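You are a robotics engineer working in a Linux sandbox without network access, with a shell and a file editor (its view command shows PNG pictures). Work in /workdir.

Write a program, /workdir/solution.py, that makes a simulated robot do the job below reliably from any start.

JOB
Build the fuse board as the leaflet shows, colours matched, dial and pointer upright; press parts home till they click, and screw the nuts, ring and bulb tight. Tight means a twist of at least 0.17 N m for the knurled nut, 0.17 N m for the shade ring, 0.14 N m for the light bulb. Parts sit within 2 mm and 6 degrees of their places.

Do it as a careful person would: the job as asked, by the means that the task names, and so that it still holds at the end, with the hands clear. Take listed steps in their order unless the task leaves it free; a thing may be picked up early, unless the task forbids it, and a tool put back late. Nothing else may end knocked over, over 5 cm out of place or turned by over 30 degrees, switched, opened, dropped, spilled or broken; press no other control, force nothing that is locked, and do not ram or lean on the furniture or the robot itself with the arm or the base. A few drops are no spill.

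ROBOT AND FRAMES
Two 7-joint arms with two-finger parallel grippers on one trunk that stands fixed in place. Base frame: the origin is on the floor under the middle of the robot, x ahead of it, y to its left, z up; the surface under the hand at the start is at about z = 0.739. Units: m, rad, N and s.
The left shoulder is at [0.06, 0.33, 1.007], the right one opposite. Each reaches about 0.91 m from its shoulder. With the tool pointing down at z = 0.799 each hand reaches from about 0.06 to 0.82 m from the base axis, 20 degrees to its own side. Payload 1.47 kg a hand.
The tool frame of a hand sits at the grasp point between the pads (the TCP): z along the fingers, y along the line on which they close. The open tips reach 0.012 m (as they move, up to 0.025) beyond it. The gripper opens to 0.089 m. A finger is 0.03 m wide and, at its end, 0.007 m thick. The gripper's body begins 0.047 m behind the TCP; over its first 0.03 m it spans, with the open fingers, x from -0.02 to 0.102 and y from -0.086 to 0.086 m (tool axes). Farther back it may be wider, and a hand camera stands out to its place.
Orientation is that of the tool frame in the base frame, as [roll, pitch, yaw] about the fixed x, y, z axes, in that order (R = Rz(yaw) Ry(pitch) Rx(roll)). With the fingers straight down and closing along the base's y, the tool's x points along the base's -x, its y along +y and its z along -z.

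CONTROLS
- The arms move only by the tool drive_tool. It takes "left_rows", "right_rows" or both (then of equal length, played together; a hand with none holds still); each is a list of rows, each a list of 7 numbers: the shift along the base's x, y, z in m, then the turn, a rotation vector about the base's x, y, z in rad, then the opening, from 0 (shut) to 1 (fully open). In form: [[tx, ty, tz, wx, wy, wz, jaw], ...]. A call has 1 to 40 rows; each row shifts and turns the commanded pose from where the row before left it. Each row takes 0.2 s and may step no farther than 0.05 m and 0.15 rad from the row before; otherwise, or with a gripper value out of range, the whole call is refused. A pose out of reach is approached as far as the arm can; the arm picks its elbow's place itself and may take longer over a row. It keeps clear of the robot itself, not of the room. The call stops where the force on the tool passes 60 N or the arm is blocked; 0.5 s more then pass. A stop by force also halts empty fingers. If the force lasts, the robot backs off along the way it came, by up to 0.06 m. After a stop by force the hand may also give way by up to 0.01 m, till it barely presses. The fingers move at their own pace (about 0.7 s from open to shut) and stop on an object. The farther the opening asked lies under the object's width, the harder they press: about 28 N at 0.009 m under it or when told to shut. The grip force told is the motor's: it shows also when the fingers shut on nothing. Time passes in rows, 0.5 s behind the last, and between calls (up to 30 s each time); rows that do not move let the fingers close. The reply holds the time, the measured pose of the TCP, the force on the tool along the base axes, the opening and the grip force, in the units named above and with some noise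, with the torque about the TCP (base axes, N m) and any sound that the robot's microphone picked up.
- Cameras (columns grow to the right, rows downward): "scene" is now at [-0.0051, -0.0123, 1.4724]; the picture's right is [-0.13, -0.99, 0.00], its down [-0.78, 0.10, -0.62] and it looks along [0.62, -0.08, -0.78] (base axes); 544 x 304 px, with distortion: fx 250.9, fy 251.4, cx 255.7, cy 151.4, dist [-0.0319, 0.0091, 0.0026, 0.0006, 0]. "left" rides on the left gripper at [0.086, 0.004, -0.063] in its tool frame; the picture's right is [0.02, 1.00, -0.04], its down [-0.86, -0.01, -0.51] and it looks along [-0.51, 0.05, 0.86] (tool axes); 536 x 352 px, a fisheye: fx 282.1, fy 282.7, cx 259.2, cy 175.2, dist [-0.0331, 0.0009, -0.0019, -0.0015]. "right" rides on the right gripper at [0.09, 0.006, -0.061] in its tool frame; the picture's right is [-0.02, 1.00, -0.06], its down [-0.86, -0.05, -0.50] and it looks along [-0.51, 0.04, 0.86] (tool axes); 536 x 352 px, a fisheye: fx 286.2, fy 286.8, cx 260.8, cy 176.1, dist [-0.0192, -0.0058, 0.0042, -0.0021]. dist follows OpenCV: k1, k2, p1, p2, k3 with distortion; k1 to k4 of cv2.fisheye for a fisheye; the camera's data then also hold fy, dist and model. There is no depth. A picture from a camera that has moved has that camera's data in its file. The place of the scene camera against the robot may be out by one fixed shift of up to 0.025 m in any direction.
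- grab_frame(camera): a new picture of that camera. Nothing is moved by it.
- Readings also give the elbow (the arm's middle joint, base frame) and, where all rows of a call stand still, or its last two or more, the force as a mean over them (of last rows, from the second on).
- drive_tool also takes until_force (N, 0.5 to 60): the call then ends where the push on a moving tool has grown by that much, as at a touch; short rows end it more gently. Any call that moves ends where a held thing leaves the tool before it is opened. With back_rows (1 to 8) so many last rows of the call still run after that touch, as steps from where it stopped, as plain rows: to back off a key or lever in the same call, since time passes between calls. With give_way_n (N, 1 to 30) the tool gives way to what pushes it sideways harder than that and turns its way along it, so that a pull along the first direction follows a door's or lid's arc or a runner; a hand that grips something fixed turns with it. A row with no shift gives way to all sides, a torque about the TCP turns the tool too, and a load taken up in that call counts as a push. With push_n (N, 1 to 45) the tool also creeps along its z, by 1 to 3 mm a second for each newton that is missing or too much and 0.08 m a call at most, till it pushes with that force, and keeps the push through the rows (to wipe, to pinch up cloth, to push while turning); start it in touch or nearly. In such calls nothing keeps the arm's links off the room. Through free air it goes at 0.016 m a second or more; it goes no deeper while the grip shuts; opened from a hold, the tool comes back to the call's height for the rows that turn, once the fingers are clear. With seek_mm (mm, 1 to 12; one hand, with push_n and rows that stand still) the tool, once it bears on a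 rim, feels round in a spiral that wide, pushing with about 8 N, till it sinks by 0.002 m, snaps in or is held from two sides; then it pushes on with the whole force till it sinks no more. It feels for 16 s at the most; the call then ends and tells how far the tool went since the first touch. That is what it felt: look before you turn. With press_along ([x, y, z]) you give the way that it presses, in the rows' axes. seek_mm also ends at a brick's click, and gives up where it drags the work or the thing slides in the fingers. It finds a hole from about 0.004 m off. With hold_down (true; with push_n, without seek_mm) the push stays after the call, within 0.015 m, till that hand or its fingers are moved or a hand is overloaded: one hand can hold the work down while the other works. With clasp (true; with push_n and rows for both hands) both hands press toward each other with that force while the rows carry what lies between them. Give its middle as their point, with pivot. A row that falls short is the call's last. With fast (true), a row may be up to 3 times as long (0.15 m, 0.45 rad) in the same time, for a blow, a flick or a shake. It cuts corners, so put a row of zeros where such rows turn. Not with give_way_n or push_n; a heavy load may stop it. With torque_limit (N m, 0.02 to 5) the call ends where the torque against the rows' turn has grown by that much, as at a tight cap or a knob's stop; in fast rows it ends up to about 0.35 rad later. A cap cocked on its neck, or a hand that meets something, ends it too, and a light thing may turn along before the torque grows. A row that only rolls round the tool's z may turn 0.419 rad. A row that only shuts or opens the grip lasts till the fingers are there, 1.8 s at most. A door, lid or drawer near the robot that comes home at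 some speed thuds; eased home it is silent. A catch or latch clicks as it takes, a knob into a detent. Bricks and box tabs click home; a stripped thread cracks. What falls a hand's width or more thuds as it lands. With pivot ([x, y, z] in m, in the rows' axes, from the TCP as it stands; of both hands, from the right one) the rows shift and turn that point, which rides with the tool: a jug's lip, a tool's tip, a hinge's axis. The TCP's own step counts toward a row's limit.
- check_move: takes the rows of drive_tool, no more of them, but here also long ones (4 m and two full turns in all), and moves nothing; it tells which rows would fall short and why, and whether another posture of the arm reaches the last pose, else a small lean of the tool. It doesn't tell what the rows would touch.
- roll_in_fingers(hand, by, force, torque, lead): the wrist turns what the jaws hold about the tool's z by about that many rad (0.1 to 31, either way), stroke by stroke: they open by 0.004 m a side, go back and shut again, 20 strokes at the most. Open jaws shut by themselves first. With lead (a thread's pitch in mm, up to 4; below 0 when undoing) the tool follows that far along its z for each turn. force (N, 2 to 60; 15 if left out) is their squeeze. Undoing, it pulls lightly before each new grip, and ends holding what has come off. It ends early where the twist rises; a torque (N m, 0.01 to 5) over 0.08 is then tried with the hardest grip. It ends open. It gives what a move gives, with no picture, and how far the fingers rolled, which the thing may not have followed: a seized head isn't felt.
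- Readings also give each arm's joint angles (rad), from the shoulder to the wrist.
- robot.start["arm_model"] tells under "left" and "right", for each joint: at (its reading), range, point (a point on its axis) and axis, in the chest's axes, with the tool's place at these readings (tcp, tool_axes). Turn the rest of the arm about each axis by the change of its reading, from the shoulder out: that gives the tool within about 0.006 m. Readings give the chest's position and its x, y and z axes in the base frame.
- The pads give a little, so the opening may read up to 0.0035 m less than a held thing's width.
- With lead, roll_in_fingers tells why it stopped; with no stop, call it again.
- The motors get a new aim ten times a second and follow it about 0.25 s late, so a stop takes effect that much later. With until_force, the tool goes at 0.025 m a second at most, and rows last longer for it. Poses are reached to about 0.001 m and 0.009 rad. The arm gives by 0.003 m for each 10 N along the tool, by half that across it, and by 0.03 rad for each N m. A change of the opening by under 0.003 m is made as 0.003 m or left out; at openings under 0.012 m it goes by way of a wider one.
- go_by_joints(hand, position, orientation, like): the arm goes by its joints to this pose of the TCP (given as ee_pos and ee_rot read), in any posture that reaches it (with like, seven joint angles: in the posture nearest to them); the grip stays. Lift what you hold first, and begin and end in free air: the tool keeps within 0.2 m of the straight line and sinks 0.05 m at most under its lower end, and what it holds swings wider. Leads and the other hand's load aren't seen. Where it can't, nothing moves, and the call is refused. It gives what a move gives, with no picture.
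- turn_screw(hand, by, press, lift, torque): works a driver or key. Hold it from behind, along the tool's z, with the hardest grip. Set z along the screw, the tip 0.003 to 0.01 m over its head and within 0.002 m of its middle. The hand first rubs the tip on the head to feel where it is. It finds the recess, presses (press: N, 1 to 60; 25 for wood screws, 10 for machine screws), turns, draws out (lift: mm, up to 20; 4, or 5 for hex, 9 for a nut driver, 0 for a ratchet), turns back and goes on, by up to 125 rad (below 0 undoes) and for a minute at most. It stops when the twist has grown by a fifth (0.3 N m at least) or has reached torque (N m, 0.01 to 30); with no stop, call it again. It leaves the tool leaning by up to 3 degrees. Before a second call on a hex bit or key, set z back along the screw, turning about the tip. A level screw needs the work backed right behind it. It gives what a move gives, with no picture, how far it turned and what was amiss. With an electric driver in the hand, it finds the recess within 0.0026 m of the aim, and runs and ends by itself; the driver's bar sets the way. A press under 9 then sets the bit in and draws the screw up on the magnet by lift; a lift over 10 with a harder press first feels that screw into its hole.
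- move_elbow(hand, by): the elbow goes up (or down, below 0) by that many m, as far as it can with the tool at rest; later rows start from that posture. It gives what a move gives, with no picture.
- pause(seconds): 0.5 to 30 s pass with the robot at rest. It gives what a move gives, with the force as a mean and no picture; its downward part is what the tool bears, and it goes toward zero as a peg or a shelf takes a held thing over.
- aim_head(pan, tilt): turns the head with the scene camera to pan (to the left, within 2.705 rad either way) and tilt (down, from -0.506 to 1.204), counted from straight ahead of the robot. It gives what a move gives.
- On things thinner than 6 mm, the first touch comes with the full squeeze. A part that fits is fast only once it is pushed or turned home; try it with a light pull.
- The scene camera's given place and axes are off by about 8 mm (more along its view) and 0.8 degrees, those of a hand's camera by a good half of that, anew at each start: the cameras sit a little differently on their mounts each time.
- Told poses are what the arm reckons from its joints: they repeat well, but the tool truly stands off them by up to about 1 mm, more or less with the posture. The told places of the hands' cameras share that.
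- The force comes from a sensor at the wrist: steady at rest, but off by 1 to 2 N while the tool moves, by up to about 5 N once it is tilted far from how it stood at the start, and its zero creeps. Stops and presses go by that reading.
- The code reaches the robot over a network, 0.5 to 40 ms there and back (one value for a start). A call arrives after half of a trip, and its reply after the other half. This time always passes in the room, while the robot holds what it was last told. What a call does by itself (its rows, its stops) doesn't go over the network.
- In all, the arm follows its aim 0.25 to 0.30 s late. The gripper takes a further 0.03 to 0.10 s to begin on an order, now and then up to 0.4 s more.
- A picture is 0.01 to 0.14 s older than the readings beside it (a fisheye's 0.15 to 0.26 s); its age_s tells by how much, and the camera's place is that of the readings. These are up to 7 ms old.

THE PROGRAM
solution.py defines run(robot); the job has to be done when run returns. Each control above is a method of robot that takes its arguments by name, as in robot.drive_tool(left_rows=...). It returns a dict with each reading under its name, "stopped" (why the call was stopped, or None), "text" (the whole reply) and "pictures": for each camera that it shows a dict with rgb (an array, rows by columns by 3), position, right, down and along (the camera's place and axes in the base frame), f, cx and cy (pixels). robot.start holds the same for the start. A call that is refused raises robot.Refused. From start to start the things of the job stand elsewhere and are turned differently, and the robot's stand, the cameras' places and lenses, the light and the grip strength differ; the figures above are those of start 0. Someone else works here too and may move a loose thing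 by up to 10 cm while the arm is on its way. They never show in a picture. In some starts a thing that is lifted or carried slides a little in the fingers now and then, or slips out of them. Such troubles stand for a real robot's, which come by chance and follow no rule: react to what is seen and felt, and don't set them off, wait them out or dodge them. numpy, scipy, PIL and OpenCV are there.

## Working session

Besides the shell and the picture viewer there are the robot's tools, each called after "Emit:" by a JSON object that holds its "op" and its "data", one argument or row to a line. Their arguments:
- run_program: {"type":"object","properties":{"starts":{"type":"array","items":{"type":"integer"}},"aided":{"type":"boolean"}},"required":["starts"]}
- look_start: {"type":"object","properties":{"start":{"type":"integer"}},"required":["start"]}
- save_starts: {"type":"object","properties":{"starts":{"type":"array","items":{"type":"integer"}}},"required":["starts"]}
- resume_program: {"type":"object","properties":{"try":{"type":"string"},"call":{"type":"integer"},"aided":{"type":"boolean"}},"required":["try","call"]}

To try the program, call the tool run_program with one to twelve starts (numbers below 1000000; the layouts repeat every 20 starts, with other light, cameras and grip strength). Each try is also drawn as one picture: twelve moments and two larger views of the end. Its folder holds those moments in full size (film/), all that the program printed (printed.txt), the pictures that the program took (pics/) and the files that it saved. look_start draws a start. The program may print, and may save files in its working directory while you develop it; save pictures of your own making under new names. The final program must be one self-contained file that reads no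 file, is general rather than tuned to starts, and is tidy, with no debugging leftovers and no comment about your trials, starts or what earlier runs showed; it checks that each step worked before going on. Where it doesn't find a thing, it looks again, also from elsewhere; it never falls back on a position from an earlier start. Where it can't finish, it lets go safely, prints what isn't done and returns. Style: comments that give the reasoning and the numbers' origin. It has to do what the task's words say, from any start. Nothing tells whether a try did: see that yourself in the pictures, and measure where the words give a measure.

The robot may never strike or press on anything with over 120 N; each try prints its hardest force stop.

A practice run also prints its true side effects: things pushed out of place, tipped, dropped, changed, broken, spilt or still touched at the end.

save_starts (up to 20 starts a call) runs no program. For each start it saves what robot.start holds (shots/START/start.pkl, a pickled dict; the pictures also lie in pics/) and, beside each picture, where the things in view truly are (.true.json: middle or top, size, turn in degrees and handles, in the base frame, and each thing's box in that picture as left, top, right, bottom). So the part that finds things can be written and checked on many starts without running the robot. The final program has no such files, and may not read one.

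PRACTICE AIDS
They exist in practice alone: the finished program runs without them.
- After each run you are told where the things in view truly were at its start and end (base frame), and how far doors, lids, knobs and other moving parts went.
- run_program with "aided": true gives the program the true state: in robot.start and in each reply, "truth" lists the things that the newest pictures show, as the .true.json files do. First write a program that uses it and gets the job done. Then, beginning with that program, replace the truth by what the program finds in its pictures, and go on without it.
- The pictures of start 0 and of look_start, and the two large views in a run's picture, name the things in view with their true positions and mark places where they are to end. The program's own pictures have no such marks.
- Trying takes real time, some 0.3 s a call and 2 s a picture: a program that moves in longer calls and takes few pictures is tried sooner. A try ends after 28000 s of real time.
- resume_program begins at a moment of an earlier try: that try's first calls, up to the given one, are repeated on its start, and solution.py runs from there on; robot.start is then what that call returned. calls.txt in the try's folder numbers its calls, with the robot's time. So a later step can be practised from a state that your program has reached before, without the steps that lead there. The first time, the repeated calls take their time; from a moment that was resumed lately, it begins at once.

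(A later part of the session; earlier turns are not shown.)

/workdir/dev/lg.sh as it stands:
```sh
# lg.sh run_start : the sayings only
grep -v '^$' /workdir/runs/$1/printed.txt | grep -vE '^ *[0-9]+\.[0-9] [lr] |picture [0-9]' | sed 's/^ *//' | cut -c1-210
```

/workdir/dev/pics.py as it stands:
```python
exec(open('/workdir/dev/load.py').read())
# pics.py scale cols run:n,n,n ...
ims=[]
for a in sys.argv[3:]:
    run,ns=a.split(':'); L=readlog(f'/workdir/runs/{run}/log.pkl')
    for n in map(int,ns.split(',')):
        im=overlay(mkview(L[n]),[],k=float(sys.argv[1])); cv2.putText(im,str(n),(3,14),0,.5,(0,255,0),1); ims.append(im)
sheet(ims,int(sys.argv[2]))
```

Emit:
{"op": "run_program", "data": {
  "starts": [61,62,63,64,66,67,68,70,71,72]
}}

```text
start 61: the program ran to its end; ended at 2204 s after 1475 calls; force stops 0; side effects: none; picture: runs/041_start61/film.png
truly, at the start (base frame, m): fuse board middle [0.624, 0.03, 0.772], turned -79.0 degrees; neutral block middle [0.388, -0.012, 0.746], turned 41.0 degrees; brass link middle [0.445, -0.11, 0.743], turned -175.0 degrees; yellow-marked fuse base middle [0.579, 0.359, 0.751], turned 0.0 degrees; yellow-marked fuse carrier middle [0.507, -0.351, 0.75], turned -119.0 degrees; pilot lamp middle [0.762, 0.25, 0.751], turned -44.0 degrees; red-marked fuse base middle [0.357, 0.338, 0.751], turned 130.0 degrees; red-marked fuse carrier middle [0.797, 0.344, 0.75], turned -107.0 degrees; pilot lamp middle [0.477, 0.356, 0.751], turned -19.0 degrees; blue-marked fuse base middle [0.751, 0.418, 0.751], turned 72.0 degrees; blue-marked fuse carrier middle [0.852, -0.44, 0.75], turned -98.0 degrees; pilot lamp middle [0.522, 0.247, 0.751], turned 92.0 degrees; voltmeter middle [0.656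, 0.262, 0.754], turned -103.0 degrees; selector knob middle [0.569, -0.272, 0.748], turned -113.0 degrees; cable bush middle [0.705, -0.269, 0.748], turned 26.0 degrees; cable bush middle [0.37, -0.316, 0.748], turned 128.0 degrees
truly, at the end (base frame, m): fuse board middle [0.624, 0.029, 0.772], turned -79.0 degrees; neutral block middle [0.602, -0.099, 0.786], turned 101.0 degrees; brass link middle [0.603, -0.098, 0.801], turned 101.0 degrees; yellow-marked fuse base middle [0.596, 0.08, 0.791], turned -79.0 degrees; yellow-marked fuse carrier middle [0.596, 0.08, 0.81], turned 101.0 degrees; pilot lamp middle [0.681, 0.096, 0.776], turned -116.0 degrees; red-marked fuse base middle [0.606, 0.026, 0.791], turned 100.0 degrees; red-marked fuse carrier middle [0.606, 0.026, 0.81], turned 101.0 degrees; pilot lamp middle [0.691, 0.042, 0.776], turned 80.0 degrees; blue-marked fuse base middle [0.616, -0.029, 0.791], turned 101.0 degrees; blue-marked fuse carrier middle [0.616, -0.029, 0.81], turned -79.0 degrees; pilot lamp middle [0.702, -0.013, 0.776], turned -139.0 degrees; voltmeter middle [0.656, 0.157, 0.774], turned -80.0 degrees; selector knob middle [0.563, 0.139, 0.789], turned -80.0 degrees; cable bush middle [0.533, 0.041, 0.776], turned 54.0 degrees; cable bush middle [0.544, -0.015, 0.776], turned -118.0 degrees

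start 62: the program ran to its end; ended at 2644 s after 1790 calls; force stops 0; side effects: none; picture: runs/041_start62/film.png
truly, at the start (base frame, m): fuse board middle [0.629, 0.058, 0.773], turned -71.0 degrees; neutral block middle [0.457, -0.052, 0.747], turned 114.0 degrees; brass link middle [0.543, -0.188, 0.744], turned 124.0 degrees; red-marked fuse base middle [0.784, 0.226, 0.752], turned 0.0 degrees; red-marked fuse carrier middle [0.87, -0.226, 0.751], turned -93.0 degrees; pilot lamp middle [0.463, 0.3, 0.752], turned -7.0 degrees; blue-marked fuse base middle [0.704, 0.406, 0.752], turned -136.0 degrees; blue-marked fuse carrier middle [0.858, 0.415, 0.751], turned -68.0 degrees; pilot lamp middle [0.674, 0.545, 0.752], turned -48.0 degrees; yellow-marked fuse base middle [0.604, 0.336, 0.752], turned 89.0 degrees; yellow-marked fuse carrier middle [0.66, -0.206, 0.751], turned 32.0 degrees; pilot lamp middle [0.573, 0.538, 0.752], turned -176.0 degrees; voltmeter middle [0.418, 0.128, 0.755], turned 117.0 degrees; selector knob middle [0.48, -0.427, 0.749], turned -119.0 degrees; cable bush middle [0.862, -0.298, 0.749], turned 149.0 degrees; cable bush middle [0.69, -0.139, 0.749], turned -80.0 degrees
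truly, at the end (base frame, m): fuse board middle [0.593, 0.063, 0.773], turned -82.0 degrees; neutral block middle [0.567, -0.063, 0.788], turned 98.0 degrees; brass link middle [0.567, -0.062, 0.803], turned 98.0 degrees; red-marked fuse base middle [0.567, 0.116, 0.793], turned -82.0 degrees; red-marked fuse carrier middle [0.567, 0.116, 0.812], turned 98.0 degrees; pilot lamp middle [0.653, 0.128, 0.777], turned -120.0 degrees; blue-marked fuse base middle [0.575, 0.061, 0.793], turned 98.0 degrees; blue-marked fuse carrier middle [0.575, 0.061, 0.812], turned 98.0 degrees; pilot lamp middle [0.661, 0.073, 0.777], turned 60.0 degrees; yellow-marked fuse base middle [0.583, 0.006, 0.793], turned -82.0 degrees; yellow-marked fuse carrier middle [0.583, 0.006, 0.811], turned 98.0 degrees; pilot lamp middle [0.669, 0.019, 0.777], turned -51.0 degrees; voltmeter middle [0.631, 0.189, 0.775], turned -82.0 degrees; selector knob middle [0.537, 0.175, 0.79], turned -81.0 degrees; cable bush middle [0.511, 0.023, 0.777], turned -121.0 degrees; cable bush middle [0.503, 0.079, 0.777], turned 171.0 degrees

start 63: the program ran to its end; ended at 2139 s after 1405 calls; force stops 0; side effects: none; picture: runs/041_start63/film.png
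truly, at the start (base frame, m): fuse board middle [0.587, 0.082, 0.77], turned -100.0 degrees; neutral block middle [0.657, 0.308, 0.744], turned 121.0 degrees; brass link middle [0.38, -0.071, 0.741], turned 94.0 degrees; red-marked fuse base middle [0.375, 0.3, 0.749], turned 85.0 degrees; red-marked fuse carrier middle [0.548, 0.38, 0.748], turned 160.0 degrees; pilot lamp middle [0.361, 0.369, 0.749], turned -113.0 degrees; blue-marked fuse base middle [0.746, 0.298, 0.749], turned -166.0 degrees; blue-marked fuse carrier middle [0.708, 0.469, 0.748], turned -50.0 degrees; pilot lamp middle [0.595, 0.548, 0.749], turned -92.0 degrees; yellow-marked fuse base middle [0.456, -0.162, 0.749], turned 45.0 degrees; yellow-marked fuse carrier middle [0.258, 0.288, 0.748], turned -160.0 degrees; pilot lamp middle [0.456, 0.434, 0.749], turned -15.0 degrees; voltmeter middle [0.569, -0.162, 0.752], turned 113.0 degrees; selector knob middle [0.571, -0.385, 0.746], turned 61.0 degrees; cable bush middle [0.672, -0.158, 0.745], turned 74.0 degrees; cable bush middle [0.756, -0.172, 0.745], turned 18.0 degrees
truly, at the end (base frame, m): fuse board middle [0.588, 0.081, 0.77], turned -100.0 degrees; neutral block middle [0.521, -0.034, 0.785], turned 81.0 degrees; brass link middle [0.521, -0.034, 0.801], turned 81.0 degrees; red-marked fuse base middle [0.579, 0.141, 0.79], turned 80.0 degrees; red-marked fuse carrier middle [0.579, 0.141, 0.81], turned 80.0 degrees; pilot lamp middle [0.667, 0.125, 0.775], turned 159.0 degrees; blue-marked fuse base middle [0.569, 0.084, 0.79], turned -100.0 degrees; blue-marked fuse carrier middle [0.569, 0.084, 0.81], turned 80.0 degrees; pilot lamp middle [0.657, 0.069, 0.775], turned -72.0 degrees; yellow-marked fuse base middle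 [0.559, 0.028, 0.79], turned 80.0 degrees; yellow-marked fuse carrier middle [0.559, 0.028, 0.81], turned -100.0 degrees; pilot lamp middle [0.648, 0.013, 0.775], turned -56.0 degrees; voltmeter middle [0.665, 0.192, 0.773], turned -100.0 degrees; selector knob middle [0.569, 0.209, 0.788], turned -100.0 degrees; cable bush middle [0.504, 0.125, 0.775], turned 12.0 degrees; cable bush middle [0.495, 0.068, 0.775], turned 43.0 degrees

start 64: the program ran to its end; ended at 1933 s after 1245 calls; force stops 0; side effects: none; picture: runs/041_start64/film.png
truly, at the start (base frame, m): fuse board middle [0.612, -0.021, 0.785], turned -79.0 degrees; neutral block middle [0.609, -0.24, 0.759], turned 79.0 degrees; brass link middle [0.683, 0.267, 0.756], turned 68.0 degrees; blue-marked fuse base middle [0.482, 0.362, 0.764], turned -168.0 degrees; blue-marked fuse carrier middle [0.506, 0.213, 0.763], turned 39.0 degrees; pilot lamp middle [0.811, 0.231, 0.764], turned 48.0 degrees; yellow-marked fuse base middle [0.408, -0.469, 0.764], turned -160.0 degrees; yellow-marked fuse carrier middle [0.595, -0.453, 0.763], turned 71.0 degrees; pilot lamp middle [0.758, 0.007, 0.764], turned -52.0 degrees; red-marked fuse base middle [0.752, 0.398, 0.764], turned 86.0 degrees; red-marked fuse carrier middle [0.41, 0.256, 0.763], turned 23.0 degrees; pilot lamp middle [0.654, 0.331, 0.764], turned 11.0 degrees; voltmeter middle [0.389, -0.141, 0.767], turned -142.0 degrees; selector knob middle [0.347, 0.083, 0.761], turned -12.0 degrees; cable bush middle [0.815, -0.466, 0.761], turned 21.0 degrees; cable bush middle [0.739, -0.287, 0.761], turned -126.0 degrees
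truly, at the end (base frame, m): fuse board middle [0.61, -0.021, 0.785], turned -80.0 degrees; neutral block middle [0.588, -0.15, 0.8], turned 101.0 degrees; brass link middle [0.588, -0.15, 0.815], turned 100.0 degrees; blue-marked fuse base middle [0.582, 0.031, 0.805], turned 100.0 degrees; blue-marked fuse carrier middle [0.582, 0.031, 0.824], turned -80.0 degrees; pilot lamp middle [0.668, 0.047, 0.789], turned -130.0 degrees; yellow-marked fuse base middle [0.592, -0.024, 0.805], turned -80.0 degrees; yellow-marked fuse carrier middle [0.592, -0.024, 0.824], turned -80.0 degrees; pilot lamp middle [0.678, -0.009, 0.789], turned 176.0 degrees; red-marked fuse base middle [0.602, -0.08, 0.805], turned -80.0 degrees; red-marked fuse carrier middle [0.602, -0.08, 0.825], turned -80.0 degrees; pilot lamp middle [0.688, -0.064, 0.789], turned 145.0 degrees; voltmeter middle [0.643, 0.108, 0.787], turned -80.0 degrees; selector knob middle [0.549, 0.09, 0.802], turned -79.0 degrees; cable bush middle [0.518, -0.009, 0.789], turned 24.0 degrees; cable bush middle [0.529, -0.065, 0.789], turned -31.0 degrees

start 66: the program ran to its end; ended at 2557 s after 1886 calls; force stops 0; side effects: none; picture: runs/041_start66/film.png
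truly, at the start (base frame, m): fuse board middle [0.669, 0.057, 0.777], turned -77.0 degrees; neutral block middle [0.571, 0.408, 0.753], turned 45.0 degrees; brass link middle [0.642, -0.15, 0.75], turned 120.0 degrees; yellow-marked fuse base middle [0.619, 0.283, 0.757], turned 46.0 degrees; yellow-marked fuse carrier middle [0.506, 0.095, 0.756], turned 12.0 degrees; pilot lamp middle [0.828, -0.024, 0.757], turned -91.0 degrees; red-marked fuse base middle [0.664, 0.534, 0.757], turned -1.0 degrees; red-marked fuse carrier middle [0.44, 0.23, 0.756], turned -54.0 degrees; pilot lamp middle [0.461, 0.174, 0.757], turned 88.0 degrees; blue-marked fuse base middle [0.415, -0.066, 0.757], turned -30.0 degrees; blue-marked fuse carrier middle [0.734, 0.342, 0.756], turned -118.0 degrees; pilot lamp middle [0.483, 0.406, 0.757], turned 18.0 degrees; voltmeter middle [0.804, 0.405, 0.76], turned 176.0 degrees; selector knob middle [0.723, -0.364, 0.755], turned 54.0 degrees; cable bush middle [0.749, -0.179, 0.754], turned -122.0 degrees; cable bush middle [0.509, -0.324, 0.754], turned -122.0 degrees
truly, at the end (base frame, m): fuse board middle [0.664, 0.066, 0.777], turned -76.0 degrees; neutral block middle [0.651, -0.055, 0.791], turned -76.0 degrees; brass link middle [0.651, -0.055, 0.805], turned 104.0 degrees; yellow-marked fuse base middle [0.634, 0.112, 0.795], turned 104.0 degrees; yellow-marked fuse carrier middle [0.634, 0.112, 0.813], turned -76.0 degrees; pilot lamp middle [0.713, 0.132, 0.781], turned -139.0 degrees; red-marked fuse base middle [0.647, 0.061, 0.795], turned 104.0 degrees; red-marked fuse carrier middle [0.647, 0.061, 0.813], turned 104.0 degrees; pilot lamp middle [0.726, 0.081, 0.781], turned 73.0 degrees; blue-marked fuse base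 middle [0.66, 0.011, 0.795], turned 104.0 degrees; blue-marked fuse carrier middle [0.66, 0.011, 0.813], turned 104.0 degrees; pilot lamp middle [0.739, 0.031, 0.781], turned 44.0 degrees; voltmeter middle [0.687, 0.187, 0.779], turned -76.0 degrees; selector knob middle [0.6, 0.165, 0.793], turned -76.0 degrees; cable bush middle [0.578, 0.071, 0.781], turned 165.0 degrees; cable bush middle [0.591, 0.02, 0.781], turned -5.0 degrees

start 67: the program ran to its end; ended at 3227 s after 2341 calls; force stops 0; side effects: none; picture: runs/041_start67/film.png
truly, at the start (base frame, m): fuse board middle [0.625, -0.024, 0.782], turned -96.0 degrees; neutral block middle [0.417, 0.04, 0.754], turned -178.0 degrees; brass link middle [0.694, -0.266, 0.751], turned -118.0 degrees; yellow-marked fuse base middle [0.404, -0.327, 0.76], turned 61.0 degrees; yellow-marked fuse carrier middle [0.462, 0.416, 0.759], turned -106.0 degrees; pilot lamp middle [0.66, 0.344, 0.76], turned -97.0 degrees; blue-marked fuse base middle [0.403, 0.275, 0.76], turned 93.0 degrees; blue-marked fuse carrier middle [0.749, 0.297, 0.759], turned -46.0 degrees; pilot lamp middle [0.602, 0.456, 0.76], turned -66.0 degrees; red-marked fuse base middle [0.565, 0.268, 0.76], turned -99.0 degrees; red-marked fuse carrier middle [0.771, 0.42, 0.759], turned -137.0 degrees; pilot lamp middle [0.727, 0.227, 0.76], turned -160.0 degrees; voltmeter middle [0.578, 0.205, 0.763], turned -87.0 degrees; selector knob middle [0.787, -0.432, 0.756], turned 27.0 degrees; cable bush middle [0.923, -0.318, 0.756], turned -119.0 degrees; cable bush middle [0.601, -0.276, 0.756], turned -21.0 degrees
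truly, at the end (base frame, m): fuse board middle [0.624, -0.025, 0.782], turned -96.0 degrees; neutral block middle [0.564, -0.148, 0.797], turned 84.0 degrees; brass link middle [0.563, -0.148, 0.814], turned -96.0 degrees; yellow-marked fuse base middle [0.611, 0.036, 0.803], turned 84.0 degrees; yellow-marked fuse carrier middle [0.611, 0.036, 0.824], turned 83.0 degrees; pilot lamp middle [0.704, 0.026, 0.787], turned 38.0 degrees; blue-marked fuse base middle [0.605, -0.023, 0.803], turned 84.0 degrees; blue-marked fuse carrier middle [0.605, -0.023, 0.823], turned 84.0 degrees; pilot lamp middle [0.697, -0.033, 0.787], turned 107.0 degrees; red-marked fuse base middle [0.599, -0.082, 0.803], turned 83.0 degrees; red-marked fuse carrier middle [0.599, -0.082, 0.823], turned -96.0 degrees; pilot lamp middle [0.691, -0.092, 0.787], turned -160.0 degrees; voltmeter middle [0.697, 0.095, 0.784], turned -96.0 degrees; selector knob middle [0.596, 0.106, 0.8], turned -97.0 degrees; cable bush middle [0.535, 0.015, 0.786], turned -58.0 degrees; cable bush middle [0.529, -0.045, 0.786], turned 53.0 degrees

start 68: the program ran to its end; ended at 1917 s after 1339 calls; force stops 0; side effects: none; picture: runs/041_start68/film.png
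truly, at the start (base frame, m): fuse board middle [0.594, 0.262, 0.766], turned -88.0 degrees; neutral block middle [0.348, -0.007, 0.74], turned -87.0 degrees; brass link middle [0.344, 0.155, 0.737], turned -57.0 degrees; red-marked fuse base middle [0.546, 0.663, 0.745], turned -112.0 degrees; red-marked fuse carrier middle [0.827, -0.027, 0.744], turned 110.0 degrees; pilot lamp middle [0.751, 0.374, 0.745], turned 152.0 degrees; blue-marked fuse base middle [0.618, 0.514, 0.745], turned -67.0 degrees; blue-marked fuse carrier middle [0.834, 0.565, 0.744], turned -39.0 degrees; pilot lamp middle [0.476, 0.498, 0.745], turned -8.0 degrees; yellow-marked fuse base middle [0.417, 0.404, 0.745], turned 168.0 degrees; yellow-marked fuse carrier middle [0.755, 0.297, 0.744], turned -1.0 degrees; pilot lamp middle [0.483, 0.604, 0.745], turned -56.0 degrees; voltmeter middle [0.585, -0.221, 0.748], turned 65.0 degrees; selector knob middle [0.803, 0.669, 0.742], turned 1.0 degrees; cable bush middle [0.566, 0.031, 0.742], turned -169.0 degrees; cable bush middle [0.495, -0.217, 0.742], turned -51.0 degrees
truly, at the end (base frame, m): fuse board middle [0.593, 0.262, 0.766], turned -88.0 degrees; neutral block middle [0.553, 0.139, 0.78], turned -88.0 degrees; brass link middle [0.552, 0.139, 0.796], turned -88.0 degrees; red-marked fuse base middle [0.573, 0.317, 0.785], turned 92.0 degrees; red-marked fuse carrier middle [0.573, 0.317, 0.804], turned 92.0 degrees; pilot lamp middle [0.66, 0.319, 0.77], turned 60.0 degrees; blue-marked fuse base middle [0.575, 0.261, 0.785], turned -88.0 degrees; blue-marked fuse carrier middle [0.575, 0.261, 0.804], turned -88.0 degrees; pilot lamp middle [0.662, 0.264, 0.77], turned 64.0 degrees; yellow-marked fuse base middle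 [0.577, 0.205, 0.785], turned 92.0 degrees; yellow-marked fuse carrier middle [0.577, 0.205, 0.804], turned 91.0 degrees; pilot lamp middle [0.664, 0.208, 0.77], turned -46.0 degrees; voltmeter middle [0.645, 0.383, 0.768], turned -89.0 degrees; selector knob middle [0.55, 0.38, 0.783], turned -88.0 degrees; cable bush middle [0.507, 0.23, 0.77], turned -73.0 degrees; cable bush middle [0.505, 0.287, 0.77], turned 87.0 degrees

start 70: the program ran to its end; ended at 2003 s after 1390 calls; force stops 0; side effects: none; picture: runs/041_start70/film.png
truly, at the start (base frame, m): fuse board middle [0.609, 0.037, 0.77], turned -86.0 degrees; neutral block middle [0.399, 0.393, 0.746], turned -173.0 degrees; brass link middle [0.612, 0.362, 0.743], turned -44.0 degrees; red-marked fuse base middle [0.482, 0.356, 0.751], turned 85.0 degrees; red-marked fuse carrier middle [0.854, 0.363, 0.75], turned 71.0 degrees; pilot lamp middle [0.76, 0.221, 0.751], turned -7.0 degrees; blue-marked fuse base middle [0.814, -0.296, 0.751], turned -118.0 degrees; blue-marked fuse carrier middle [0.626, 0.446, 0.75], turned -39.0 degrees; pilot lamp middle [0.538, 0.246, 0.751], turned 68.0 degrees; yellow-marked fuse base middle [0.653, 0.289, 0.751], turned 151.0 degrees; yellow-marked fuse carrier middle [0.377, 0.018, 0.75], turned 166.0 degrees; pilot lamp middle [0.771, 0.325, 0.751], turned -140.0 degrees; voltmeter middle [0.349, -0.136, 0.753], turned 128.0 degrees; selector knob middle [0.553, -0.284, 0.748], turned 117.0 degrees; cable bush middle [0.746, 0.005, 0.748], turned 166.0 degrees; cable bush middle [0.308, -0.057, 0.748], turned -18.0 degrees
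truly, at the end (base frame, m): fuse board middle [0.609, 0.035, 0.77], turned -85.0 degrees; neutral block middle [0.578, -0.079, 0.783], turned 95.0 degrees; brass link middle [0.578, -0.079, 0.797], turned -86.0 degrees; red-marked fuse base middle [0.588, 0.084, 0.788], turned -85.0 degrees; red-marked fuse carrier middle [0.588, 0.084, 0.805], turned 95.0 degrees; pilot lamp middle [0.668, 0.09, 0.774], turned -130.0 degrees; blue-marked fuse base middle [0.593, 0.033, 0.788], turned -85.0 degrees; blue-marked fuse carrier middle [0.592, 0.033, 0.805], turned -85.0 degrees; pilot lamp middle [0.672, 0.04, 0.774], turned 31.0 degrees; yellow-marked fuse base middle [0.597, -0.017, 0.788], turned -85.0 degrees; yellow-marked fuse carrier middle [0.596, -0.017, 0.806], turned -86.0 degrees; pilot lamp middle [0.676, -0.011, 0.774], turned -58.0 degrees; voltmeter middle [0.651, 0.148, 0.772], turned -86.0 degrees; selector knob middle [0.564, 0.141, 0.785], turned -86.0 degrees; cable bush middle [0.528, 0.054, 0.774], turned -174.0 degrees; cable bush middle [0.532, 0.002, 0.774], turned 16.0 degrees

start 71: the program ran to its end; ended at 2020 s after 1436 calls; force stops 0; side effects: none; picture: runs/041_start71/film.png
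truly, at the start (base frame, m): fuse board middle [0.674, 0.067, 0.773], turned -90.0 degrees; neutral block middle [0.531, -0.199, 0.747], turned -161.0 degrees; brass link middle [0.683, -0.213, 0.744], turned 114.0 degrees; red-marked fuse base middle [0.477, 0.105, 0.752], turned -124.0 degrees; red-marked fuse carrier middle [0.519, -0.291, 0.751], turned -142.0 degrees; pilot lamp middle [0.738, 0.465, 0.752], turned 73.0 degrees; yellow-marked fuse base middle [0.458, 0.309, 0.752], turned -111.0 degrees; yellow-marked fuse carrier middle [0.803, 0.45, 0.751], turned 91.0 degrees; pilot lamp middle [0.602, 0.442, 0.752], turned 19.0 degrees; blue-marked fuse base middle [0.654, 0.346, 0.752], turned 136.0 degrees; blue-marked fuse carrier middle [0.386, -0.109, 0.751], turned -95.0 degrees; pilot lamp middle [0.586, 0.357, 0.752], turned 13.0 degrees; voltmeter middle [0.563, -0.382, 0.755], turned -80.0 degrees; selector knob middle [0.754, 0.303, 0.749], turned 1.0 degrees; cable bush middle [0.626, -0.351, 0.749], turned -111.0 degrees; cable bush middle [0.757, -0.392, 0.749], turned -108.0 degrees
truly, at the end (base frame, m): fuse board middle [0.671, 0.068, 0.773], turned -90.0 degrees; neutral block middle [0.627, -0.054, 0.788], turned 90.0 degrees; brass link middle [0.627, -0.054, 0.803], turned 90.0 degrees; red-marked fuse base middle [0.653, 0.124, 0.793], turned 90.0 degrees; red-marked fuse carrier middle [0.653, 0.124, 0.813], turned -90.0 degrees; pilot lamp middle [0.74, 0.124, 0.777], turned -119.0 degrees; yellow-marked fuse base middle [0.653, 0.068, 0.793], turned -90.0 degrees; yellow-marked fuse carrier middle [0.653, 0.068, 0.812], turned -90.0 degrees; pilot lamp middle [0.74, 0.068, 0.777], turned 153.0 degrees; blue-marked fuse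 base middle [0.653, 0.012, 0.793], turned 90.0 degrees; blue-marked fuse carrier middle [0.653, 0.012, 0.812], turned 90.0 degrees; pilot lamp middle [0.74, 0.012, 0.777], turned 166.0 degrees; voltmeter middle [0.727, 0.188, 0.775], turned -90.0 degrees; selector knob middle [0.631, 0.189, 0.79], turned -90.0 degrees; cable bush middle [0.583, 0.097, 0.777], turned -93.0 degrees; cable bush middle [0.583, 0.04, 0.777], turned -99.0 degrees

start 72: the program ran to its end; ended at 1902 s after 1284 calls; force stops 0; side effects: none; picture: runs/041_start72/film.png
truly, at the start (base frame, m): fuse board middle [0.505, 0.098, 0.763], turned 2.0 degrees; neutral block middle [0.462, 0.436, 0.739], turned 38.0 degrees; brass link middle [0.72, -0.027, 0.736], turned -84.0 degrees; red-marked fuse base middle [0.629, -0.088, 0.743], turned 121.0 degrees; red-marked fuse carrier middle [0.723, 0.527, 0.742], turned -68.0 degrees; pilot lamp middle [0.668, 0.353, 0.743], turned 140.0 degrees; yellow-marked fuse base middle [0.555, 0.263, 0.743], turned 92.0 degrees; yellow-marked fuse carrier middle [0.387, -0.3, 0.742], turned -158.0 degrees; pilot lamp middle [0.744, 0.096, 0.743], turned 94.0 degrees; blue-marked fuse base middle [0.571, 0.338, 0.743], turned -169.0 degrees; blue-marked fuse carrier middle [0.526, -0.214, 0.742], turned 106.0 degrees; pilot lamp middle [0.753, 0.397, 0.743], turned -154.0 degrees; voltmeter middle [0.69, 0.293, 0.746], turned -44.0 degrees; selector knob middle [0.444, -0.404, 0.741], turned -35.0 degrees; cable bush middle [0.64, 0.513, 0.74], turned -67.0 degrees; cable bush middle [0.544, -0.059, 0.74], turned -55.0 degrees
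truly, at the end (base frame, m): fuse board middle [0.504, 0.098, 0.763], turned 3.0 degrees; neutral block middle [0.62, 0.062, 0.776], turned 3.0 degrees; brass link middle [0.619, 0.062, 0.791], turned 3.0 degrees; red-marked fuse base middle [0.453, 0.079, 0.781], turned 2.0 degrees; red-marked fuse carrier middle [0.453, 0.079, 0.799], turned 3.0 degrees; pilot lamp middle [0.449, 0.16, 0.767], turned -33.0 degrees; yellow-marked fuse base middle [0.505, 0.081, 0.781], turned -177.0 degrees; yellow-marked fuse carrier middle [0.505, 0.081, 0.799], turned -177.0 degrees; pilot lamp middle [0.501, 0.162, 0.767], turned 101.0 degrees; blue-marked fuse base middle [0.557, 0.083, 0.781], turned -177.0 degrees; blue-marked fuse carrier middle [0.557, 0.083, 0.799], turned 3.0 degrees; pilot lamp middle [0.553, 0.165, 0.767], turned 32.0 degrees; voltmeter middle [0.391, 0.145, 0.765], turned 3.0 degrees; selector knob middle [0.395, 0.056, 0.779], turned 3.0 degrees; cable bush middle [0.482, 0.016, 0.767], turned -122.0 degrees; cable bush middle [0.535, 0.018, 0.767], turned -18.0 degrees
```

```bash
cd /workdir; cat dev/sum.py; python3 dev/sum.py 041 | cut -c1-260
```

```text
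import sys,glob,re,collections
# sum.py RUN [starts]: troubles and the end of each try
for d in sorted(glob.glob('/workdir/runs/%s_start*'%sys.argv[1]), key=lambda d:int(d.split('start')[1].split('_')[0])):
    if len(sys.argv)>2 and d.split('start')[1] not in sys.argv[2:]: continue
    L=[l.strip() for l in open(d+'/printed.txt') if l.strip()]
    t=0; out=[]; 
    for l in L:
        m=re.match(r'(\d+)\.\d [lr] ',l)
        if m: t=int(m.group(1))
        if 'trying again' in l or l.startswith(('Stopped','Not done','The fuse','SHIFT','REFUSED','Traceback','PUSHED','board found again')) or re.match(r'\w*Error',l):
            s=l.replace('; trying again','').replace('it ','')[:14 if l.startswith('REFUSED') else 11 if l.startswith('board f') else 60]
            if out and out[-1][1]==s: out[-1][2]+=1
            else: out.append([t,s,1])
        if m and 'heard' in l and ('pop' in l or 'thud' in l or 'crack' in l): out.append([t,l[l.index('heard')+7:][:28],1])
    print('##',d.split('/')[-1],'; '.join('%d %s%s'%(a,b,' x%d'%c if c>1 else '') for a,b,c in out))
## 041_start61 163 REFUSED left {; 422 selector knob: sits askew; 848 fuse carrier: is not held as planned; 1658 pop; 1777 light bulb: had to be pushed into the open x2; 1820 light bulb: its seat is out of reach x2; 1879 board found; 1919 light bulb: its seat 
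## 041_start62 463 selector knob: the fingers shut on nothing; 1589 REFUSED left {; 1933 board found; 1933 shade ring: is not in its seat; 1974 shade ring: was not where had been; 1990 SHIFT BOARD [0. 0.] -14.0; 2019 board found; 2019 shade ring: no grip suite
## 041_start63 174 REFUSED left { x2; 705 fuse carrier: the fingers met something x4; 809 board found x3; 2136 The fuse board is built.
## 041_start64 3 REFUSED left {; 1419 knurled nut: did not go home; 1437 knurled nut: is caught in its seat; 1572 knurled nut: did not go home; 1589 knurled nut: is caught in its seat; 1636 board found; 1636 knurled nut: the board is awkwardly placed and canno
## 041_start66 425 REFUSED right ; 490 REFUSED left {; 1944 shade ring: did not go home x2; 2448 pop; 2553 The fuse board is built.
## 041_start67 304 REFUSED left {; 740 fuse base: did not go home x4; 1160 board found; 1350 fuse base: did not go home x4; 1782 board found x2; 2292 knurled nut: the fingers met something; 3223 The fuse board is built.
## 041_start68 268 REFUSED left { x4; 1246 knurled nut: the fingers shut on nothing; 1913 The fuse board is built.
## 041_start70 543 fuse base: has slid in the fingers x2; 893 fuse carrier: slipped out of the fingers; 1038 REFUSED left { x4; 1072 neutral block: has slid in the fingers; 1087 REFUSED left { x2; 2000 The fuse board is built.
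## 041_start71 124 cable bush: the fingers shut on nothing; 1006 brass link: has slid in the fingers; 1704 pop; 1833 light bulb: has slid in the fingers; 2016 The fuse board is built.
## 041_start72 87 cable bush: the fingers shut on nothing; 1000 neutral block: has slid in the fingers; 1899 The fuse board is built.
```

```bash
cd /workdir && args=""; for d in runs/041_start*; do n=$(grep "FINAL picture" $d/printed.txt | awk '{print $3}'); args="$args $(basename $d):$n"; done; echo $args; python3 dev/pics.py 0.9 4 $args; ls runs/041_start61 runs/041_start61/film
```

```text
041_start61:190 041_start62:185 041_start63:148 041_start64:132 041_start66:119 041_start67:208 041_start68:110 041_start70:117 041_start71:115 041_start72:111
runs/041_start61:
calls.txt
film
film.png
log.pkl
pics
printed.txt
solution.py
tape.pkl

runs/041_start61/film:
00_0s.png
01_64s.png
02_110s.png
03_214s.png
04_330s.png
05_508s.png
06_697s.png
07_861s.png
08_1060s.png
09_1501s.png
10_1848s.png
11_2204s.png
```

View /workdir/v/a.png

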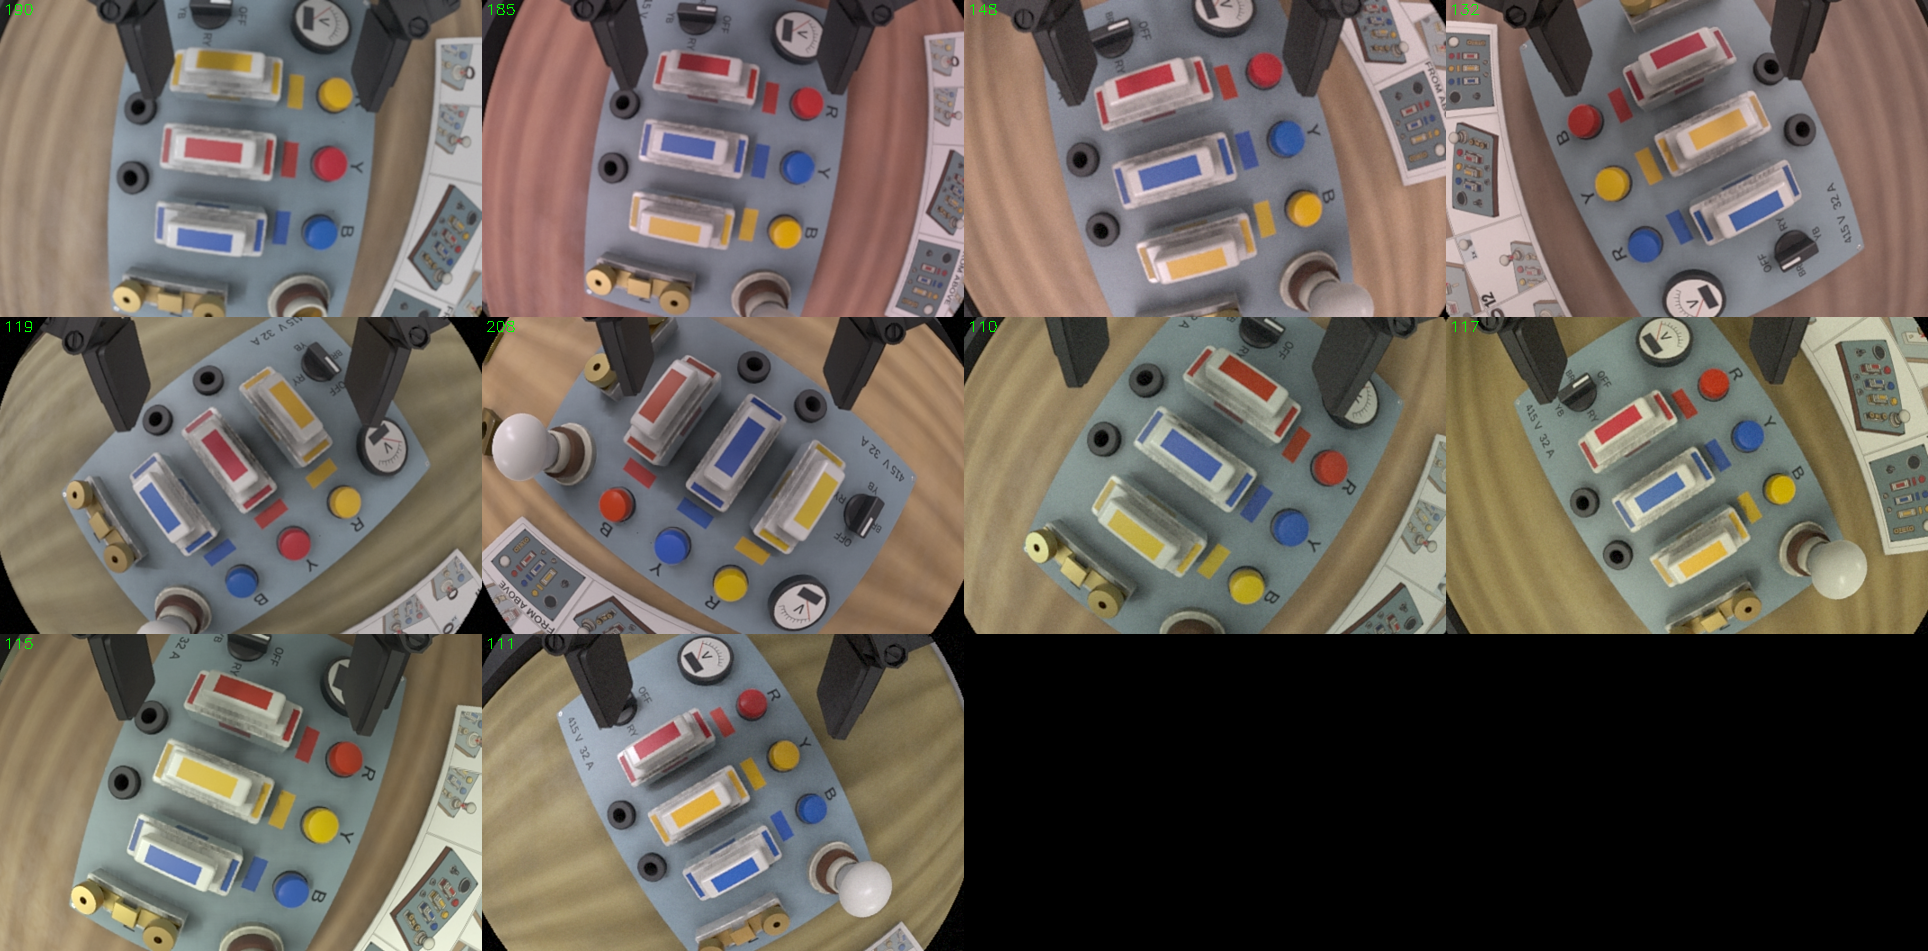

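```bash
cd /workdir && python3 dev/sum.py 041 61 62 64; sh dev/lg.sh 041_start67 | awk '/===== fuse base/{f=1} /===== fuse carrier/{f=0} f' | grep -E "PRESS|trying|insert|worked|fastened|board moved" | head -70 | cut -c1-120
```

```text
## 041_start61 163 REFUSED left {; 422 selector knob: sits askew; 848 fuse carrier: is not held as planned; 1658 pop; 1777 light bulb: had to be pushed into the open x2; 1820 light bulb: its seat is out of reach x2; 1879 board found; 1919 light bulb: its seat is out of reach x5; 2019 board found; 2058 light bulb: its seat is out of reach x5; 2147 board found; 2188 light bulb: its seat is out of reach x2; 2200 Not done: the light bulb could not be fitted; still to be fi
## 041_start62 463 selector knob: the fingers shut on nothing; 1589 REFUSED left {; 1933 board found; 1933 shade ring: is not in its seat; 1974 shade ring: was not where had been; 1990 SHIFT BOARD [0. 0.] -14.0; 2019 board found; 2019 shade ring: no grip suited it; 2039 shade ring: was not where had been; 2091 board found; 2128 SHIFT BOARD [-0.02  0.  ] -6.999999999999998; 2146 shade ring: no grip suited it; 2155 shade ring: was not where had been x2; 2210 shade ring: had to be pushed into the open; 2228 shade ring: was not where had been; 2294 board found; 2551 pop; 2640 The fuse board is built.
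## 041_start64 3 REFUSED left {; 1419 knurled nut: did not go home; 1437 knurled nut: is caught in its seat; 1572 knurled nut: did not go home; 1589 knurled nut: is caught in its seat; 1636 board found; 1636 knurled nut: the board is awkwardly placed and cannot be mov x5; 1710 board found; 1710 knurled nut: the board is awkwardly placed and cannot be mov x5; 1792 board found; 1926 knurled nut: did not go in; 1928 knurled nut: the board is awkwardly placed and cannot be mov; 1930 Not done: the knurled nut could not be fitted; still to be f
board moved [-0.2 -1.5] -0.07 agree 0.79
insert left 1.6 of 10.8
board moved [0.4 0.1] -0.03 agree 0.77
PRESS fuse base lean 0 touch 1.7 end 0.6 0
fastened fuse base red
board moved [-0.7  1.5] 0.14 agree 0.82
insert left 1.9 of 10.8
board moved [ 0.  -0.1] -0.01 agree 0.79
PRESS fuse base lean 8 touch 1.6 end 1.7 -1
board moved [ 0.1 -0.1] 0.03 agree 0.81
PRESS fuse base lean 8 touch 1.5 end 1.6 -1
board moved [-0.3  0.1] -0.0 agree 0.80
PRESS fuse base lean 8 touch 1.6 end 1.6 -1
board moved [0.1 0.1] 0.01 agree 0.81
PRESS fuse base lean 8 touch 1.5 end 2.0 -1
fuse base: it did not go home; trying again
board moved [0. 0.] -0.01 agree 0.82
insert left 1.4 of 10.8
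board moved [-0.  -0.1] -0.01 agree 0.81
PRESS fuse base lean 8 touch 1.5 end 1.8 -1
board moved [-0.1 -0. ] 0.02 agree 0.81
PRESS fuse base lean 8 touch 1.6 end 1.9 -1
board moved [-0. -0.] 0.0 agree 0.80
PRESS fuse base lean 8 touch 1.7 end 1.9 -1
board moved [ 0.  -0.2] 0.0 agree 0.80
PRESS fuse base lean 8 touch 1.7 end 1.7 -1
fuse base: it did not go home; trying again
board moved [0.1 0. ] -0.03 agree 0.83
insert left 1.4 of 10.8
board moved [0.1 0.1] -0.0 agree 0.81
PRESS fuse base lean 8 touch 1.5 end 1.8 -1
board moved [-0.2  0.2] 0.01 agree 0.82
PRESS fuse base lean 8 touch 1.6 end 1.6 -1
board moved [ 0.1 -0. ] -0.01 agree 0.78
PRESS fuse base lean 8 touch 1.7 end 1.9 -1
board moved [-0.1 -0.1] 0.03 agree 0.80
PRESS fuse base lean 8 touch 1.5 end 1.8 -1
fuse base: it did not go home; trying again
board moved [ 0.2 -0.2] -0.03 agree 0.83
insert left 1.6 of 10.8
board moved [-0.2  0.1] 0.0 agree 0.80
PRESS fuse base lean 8 touch 1.7 end 1.8 -1
board moved [-0.   0.1] 0.02 agree 0.80
PRESS fuse base lean 8 touch 1.6 end 1.8 -1
board moved [0.1 0.1] -0.0 agree 0.81
PRESS fuse base lean 8 touch 1.6 end 1.5 -1
board moved [-0.  -0.2] -0.0 agree 0.79
PRESS fuse base lean 8 touch 1.5 end 2.0 -1
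fuse base: it did not go home; trying again
board moved [0.  0.2] 0.03 agree 0.80
insert left 1.5 of 10.8
board moved [-0.3 -0.2] -0.0 agree 0.78
PRESS fuse base lean 0 touch 1.6 end 0.3 0
fastened fuse base blue
board moved [-0.2  0.8] 0.02 agree 0.83
insert left 1.4 of 10.8
board moved [0.1 0. ] -0.01 agree 0.81
PRESS fuse base lean 8 touch 1.7 end 1.7 -1
board moved [-0.3  0. ] 0.01 agree 0.80
PRESS fuse base lean 8 touch 1.6 end 1.8 -1
board moved [ 0.1 -0. ] 0.02 agree 0.81
PRESS fuse base lean 8 touch 1.6 end 1.9 -1
board moved [0.3 0.1] 0.0 agree 0.81
PRESS fuse base lean 8 touch 1.8 end 1.7 -1
fuse base: it did not go home; trying again
board moved [ 0.2 -0.6] -0.08 agree 0.83
insert left 1.4 of 10.8
board moved [-0.4  0.6] 0.05 agree 0.80
PRESS fuse base lean 8 touch 1.7 end 1.6 -1
board moved [-0.1  0.2] 0.02 agree 0.80
```

```bash
cd /workdir && awk '/===== knurled nut/{f=1} f' runs/041_start64/printed.txt | grep -vE "pivot=|picture|@ call|^$" | awk '/SCREW/{f=1} f' | sed 's/^ *//; s/the twist at the wrist rose to the torque asked for/TWIST/g' | grep -E "SCREW|roll_|twists|PRESS|trying|thread|insert|=====|plan|fastened|confirm" | head -60 | cut -c1-190; grep -m1 " board \[" runs/041_start64/printed.txt | cut -c1-60
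```

```text
SCREW went 6.3 None
1227.3 r roll_ by=31 torque=0.23 lead=1.75 [622.4, -146.0, 848.4] F [0.5, 0.1, -0.5] g38.0  fingers rolled: 11.816 strokes: 7
SCREW went 1.0 None
twists [0.01 0.02 0.   0.01 0.02 0.   0.01 0.02 0.01 0.01 0.01]
PRESS knurled nut lean 0 touch 4.8 end 4.8 0
1314.6 r roll_ by=31 torque=0.23 lead=1.75 [622.0, -144.8, 848.1] F [0.8, 0.0, -0.8] g39.2 TWIST fingers rolled: 8.604 strokes: 7 stopped: TWIST
SCREW went -0.8 TWIST
twists [0.19 0.13 0.23 0.13 0.13 0.11 0.13 0.13 0.27 0.29]
PRESS knurled nut lean 0 touch 3.3 end 3.3 0
1363.1 r roll_ by=31 torque=0.23 lead=1.75 [621.4, -145.1, 848.0] F [0.4, 0.3, -0.6] g39.2 TWIST fingers rolled: 0.349 strokes: 2 stopped: TWIST
SCREW went 0.0 TWIST
twists [0.38 0.23 0.4  0.37]
PRESS knurled nut lean 0 touch 3.2 end 3.2 0
1399.4 r roll_ by=31 torque=0.23 lead=1.75 [623.1, -145.3, 847.8] F [0.6, 0.0, -0.7] g38.8 TWIST fingers rolled: 0.0 strokes: 2 stopped: TWIST
SCREW went 0.1 TWIST
twists [0.27 0.27]
PRESS knurled nut lean 0 touch 3.1 end 3.1 0
knurled nut: it did not go home; trying again
===== knurled nut
plan 1.53 right lean 0>0 w25.0 o37.0 False [0.32  0.    0.782] None
confirm knurled nut 0.64 [0.85 0.77 0.65] rivals [] moved [ 0.3 -0.3] 
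plan 1.54 right lean 0>0 w25.0 o37.0 False [0.32  0.    0.782] None
knurled nut: it is caught in its seat; trying again
===== knurled nut
PRESS knurled nut lean 0 touch 3.0 end 3.0 0
1473.2 r roll_ by=31 torque=0.23 lead=1.75 [622.3, -145.1, 848.3] F [0.3, -0.4, -1.0] g38.0 TWIST fingers rolled: 0.017 strokes: 2 stopped: TWIST
SCREW went -0.2 TWIST
twists [0.33 0.19 0.32 0.22 0.4  0.31]
PRESS knurled nut lean 0 touch 3.2 end 3.2 0
1513.1 r roll_ by=31 torque=0.23 lead=1.75 [621.1, -145.2, 848.3] F [0.6, -0.1, -0.6] g38.4 TWIST fingers rolled: 0.017 strokes: 2 stopped: TWIST
SCREW went -0.1 TWIST
twists [0.37 0.15 0.3  0.22 0.33 0.13 0.32 0.3 ]
PRESS knurled nut lean 0 touch 3.3 end 3.3 0
1553.0 r roll_ by=31 torque=0.23 lead=1.75 [621.7, -145.0, 847.9] F [0.6, -0.3, -0.8] g38.0 TWIST fingers rolled: 0.349 strokes: 2 stopped: TWIST
SCREW went 0.1 TWIST
twists [0.42 0.23]
PRESS knurled nut lean 0 touch 3.1 end 3.1 0
knurled nut: it did not go home; trying again
===== knurled nut
plan 1.66 right lean 0>0 w25.0 o37.0 False [0.32  0.    0.782] None
confirm knurled nut 0.61 [0.82 0.78 0.61] rivals [] moved [-0.8 -0. ] 
plan 1.64 right lean 0>0 w25.0 o37.0 False [0.32  0.    0.782] None
knurled nut: it is caught in its seat; trying again
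===== knurled nut
knurled nut: the board is awkwardly placed and cannot be moved; trying again
===== knurled nut
knurled nut: the board is awkwardly placed and cannot be moved; trying again
===== knurled nut
knurled nut: the board is awkwardly placed and cannot be moved; trying again
===== knurled nut
knurled nut: the board is awkwardly placed and cannot be moved; trying again
===== knurled nut
knurled nut: the board is awkwardly placed and cannot be moved; trying again
===== knurled nut
knurled nut: the board is awkwardly placed and cannot be moved; trying again
===== knurled nut
knurled nut: the board is awkwardly placed and cannot be moved; trying again
===== knurled nut
knurled nut: the board is awkwardly placed and cannot be moved; trying again
===== knurled nut
    board [ 0.612  -0.0219  0.7499] 1.0199619474032926 [np.f
```

```bash
cd /workdir && grep -h PRESS runs/041_start64/printed.txt | head -19 | cut -c5-70 | paste - - ; for k in "neutral block" "brass link" "knurled nut" "shade ring" "light bulb"; do echo "$k"; for d in runs/04[01]_start*; do echo -n " ${d##*start}:"; grep -B3 "fastened $k" $d/printed.txt | grep PRESS | awk '{printf "%s,",$(NF-1)}'; done; echo; done; awk '/===== knurled nut/{f=1} f' runs/041_start64/printed.txt | grep -E "picture|SCREW|PRESS|thread|insert|plan|set down" | head -24 | cut -c1-100
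```

```text
PRESS cable bush lean 0 touch 3.1 end 1.9 0	PRESS cable bush lean 0 touch 2.9 end 1.8 0
PRESS pilot lamp lean 0 touch 4.0 end 3.0 0	PRESS pilot lamp lean 0 touch 4.1 end 2.9 0
PRESS pilot lamp lean 0 touch 1.1 end -0.0 0	PRESS selector knob lean 0 touch 4.3 end 3.3 0
PRESS voltmeter lean 0 touch 1.6 end 0.5 0	PRESS fuse base lean 0 touch 1.1 end -0.1 0
PRESS fuse base lean 0 touch 3.7 end 2.5 0	PRESS fuse base lean 0 touch 1.0 end -0.1 0
PRESS fuse carrier lean 0 touch 13.0 end 3.3 0	PRESS fuse carrier lean 0 touch 12.6 end 3.4 0
PRESS fuse carrier lean 0 touch 13.1 end 3.6 0	PRESS neutral block lean 0 touch 2.2 end 2.2 0
PRESS brass link lean 8 touch 0.4 end 0.4 0	PRESS knurled nut lean 0 touch 4.8 end 4.8 0
PRESS knurled nut lean 0 touch 3.3 end 3.3 0	PRESS knurled nut lean 0 touch 3.2 end 3.2 0
PRESS knurled nut lean 0 touch 3.1 end 3.1 0	
neutral block
 20:0.7, 25:0.5, 29:-0.0, 34:1.6, 35:-0.1, 36:-0.8, 37:-0.3, 38:0.2, 39:0.4, 53:-0.2, 61:0.7, 62:-0.2, 63:0.2, 64:2.2, 66:-0.1, 67:0.4, 68:-0.5, 70:0.4, 71:0.4, 72:0.0,
brass link
 20:1.0, 25:0.6, 29:0.4, 34:1.9, 35:0.3, 36:-0.5, 37:1.4, 38:0.7, 39:0.7, 53:1.0, 61:0.9, 62:0.0, 63:0.4, 64:0.4, 66:0.8, 67:0.7, 68:0.7, 70:0.7, 71:0.8, 72:0.3,
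knurled nut
 20:1.2,1.3, 25:1.3,1.5, 29:0.5,0.7, 34:2.4,2.1, 35:0.7,0.8, 36:0.0,0.3, 37:1.6,1.9, 38:0.8,0.8, 39:1.1,1.0, 53:1.7,1.7, 61:1.5,1.3, 62:0.6,0.6, 63:1.2,1.2, 64: 66:1.4,1.2, 67:1.4,1.4, 68:0.3,1.1, 70:0.8,0.9, 71:1.2,1.0, 72:0.6,0.8,
shade ring
 20:0.6, 25:0.5, 29:0.1, 34:1.6, 35:0.0, 36:-0.5, 37:0.9, 38:0.2, 39:-0.7, 53:-1.8, 61:0.5, 62:-0.1, 63:0.6, 64: 66:-2.5, 67:0.8, 68:-0.6, 70:0.2, 71:-1.4, 72:-1.6,
light bulb
 20:0.5, 25:0.3, 29:0.2, 34:1.5, 35:0.1, 36:-0.8, 37:0.9, 38:0.2, 39:0.5, 53:0.1, 61: 62:-0.2, 63:0.2, 64: 66:0.7, 67:0.4, 68:0.7, 70:0.0, 71:0.8, 72:0.4,
    plan 0.50 right lean 0>0 w25.0 o37.0 True [ 0.6228 -0.1438  0.8478] None
    picture 83 real 1005 cpu 51
    plan 0.47 right lean 0>0 w25.0 o37.0 True [ 0.6228 -0.1438  0.8478] None
    picture 84 real 1011 cpu 51
    picture 85 real 1017 cpu 51
    thread [0. 0. 0.] left 8.0 True
    insert left 8.0 of 8.6
    SCREW went 6.3 None
    SCREW went 1.0 None
    picture 86 real 1257 cpu 53
    PRESS knurled nut lean 0 touch 4.8 end 4.8 0
    SCREW went -0.8 the twist at the wrist rose to the torque asked for
    picture 87 real 1402 cpu 55
    PRESS knurled nut lean 0 touch 3.3 end 3.3 0
    SCREW went 0.0 the twist at the wrist rose to the torque asked for
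    picture 88 real 1457 cpu 57
    PRESS knurled nut lean 0 touch 3.2 end 3.2 0
    SCREW went 0.1 the twist at the wrist rose to the torque asked for
    picture 89 real 1502 cpu 59
    PRESS knurled nut lean 0 touch 3.1 end 3.1 0
    plan 1.53 right lean 0>0 w25.0 o37.0 False [0.32  0.    0.782] None
    picture 90 real 1515 cpu 61
    plan 1.54 right lean 0>0 w25.0 o37.0 False [0.32  0.    0.782] None
    picture 91 real 1533 cpu 61
```

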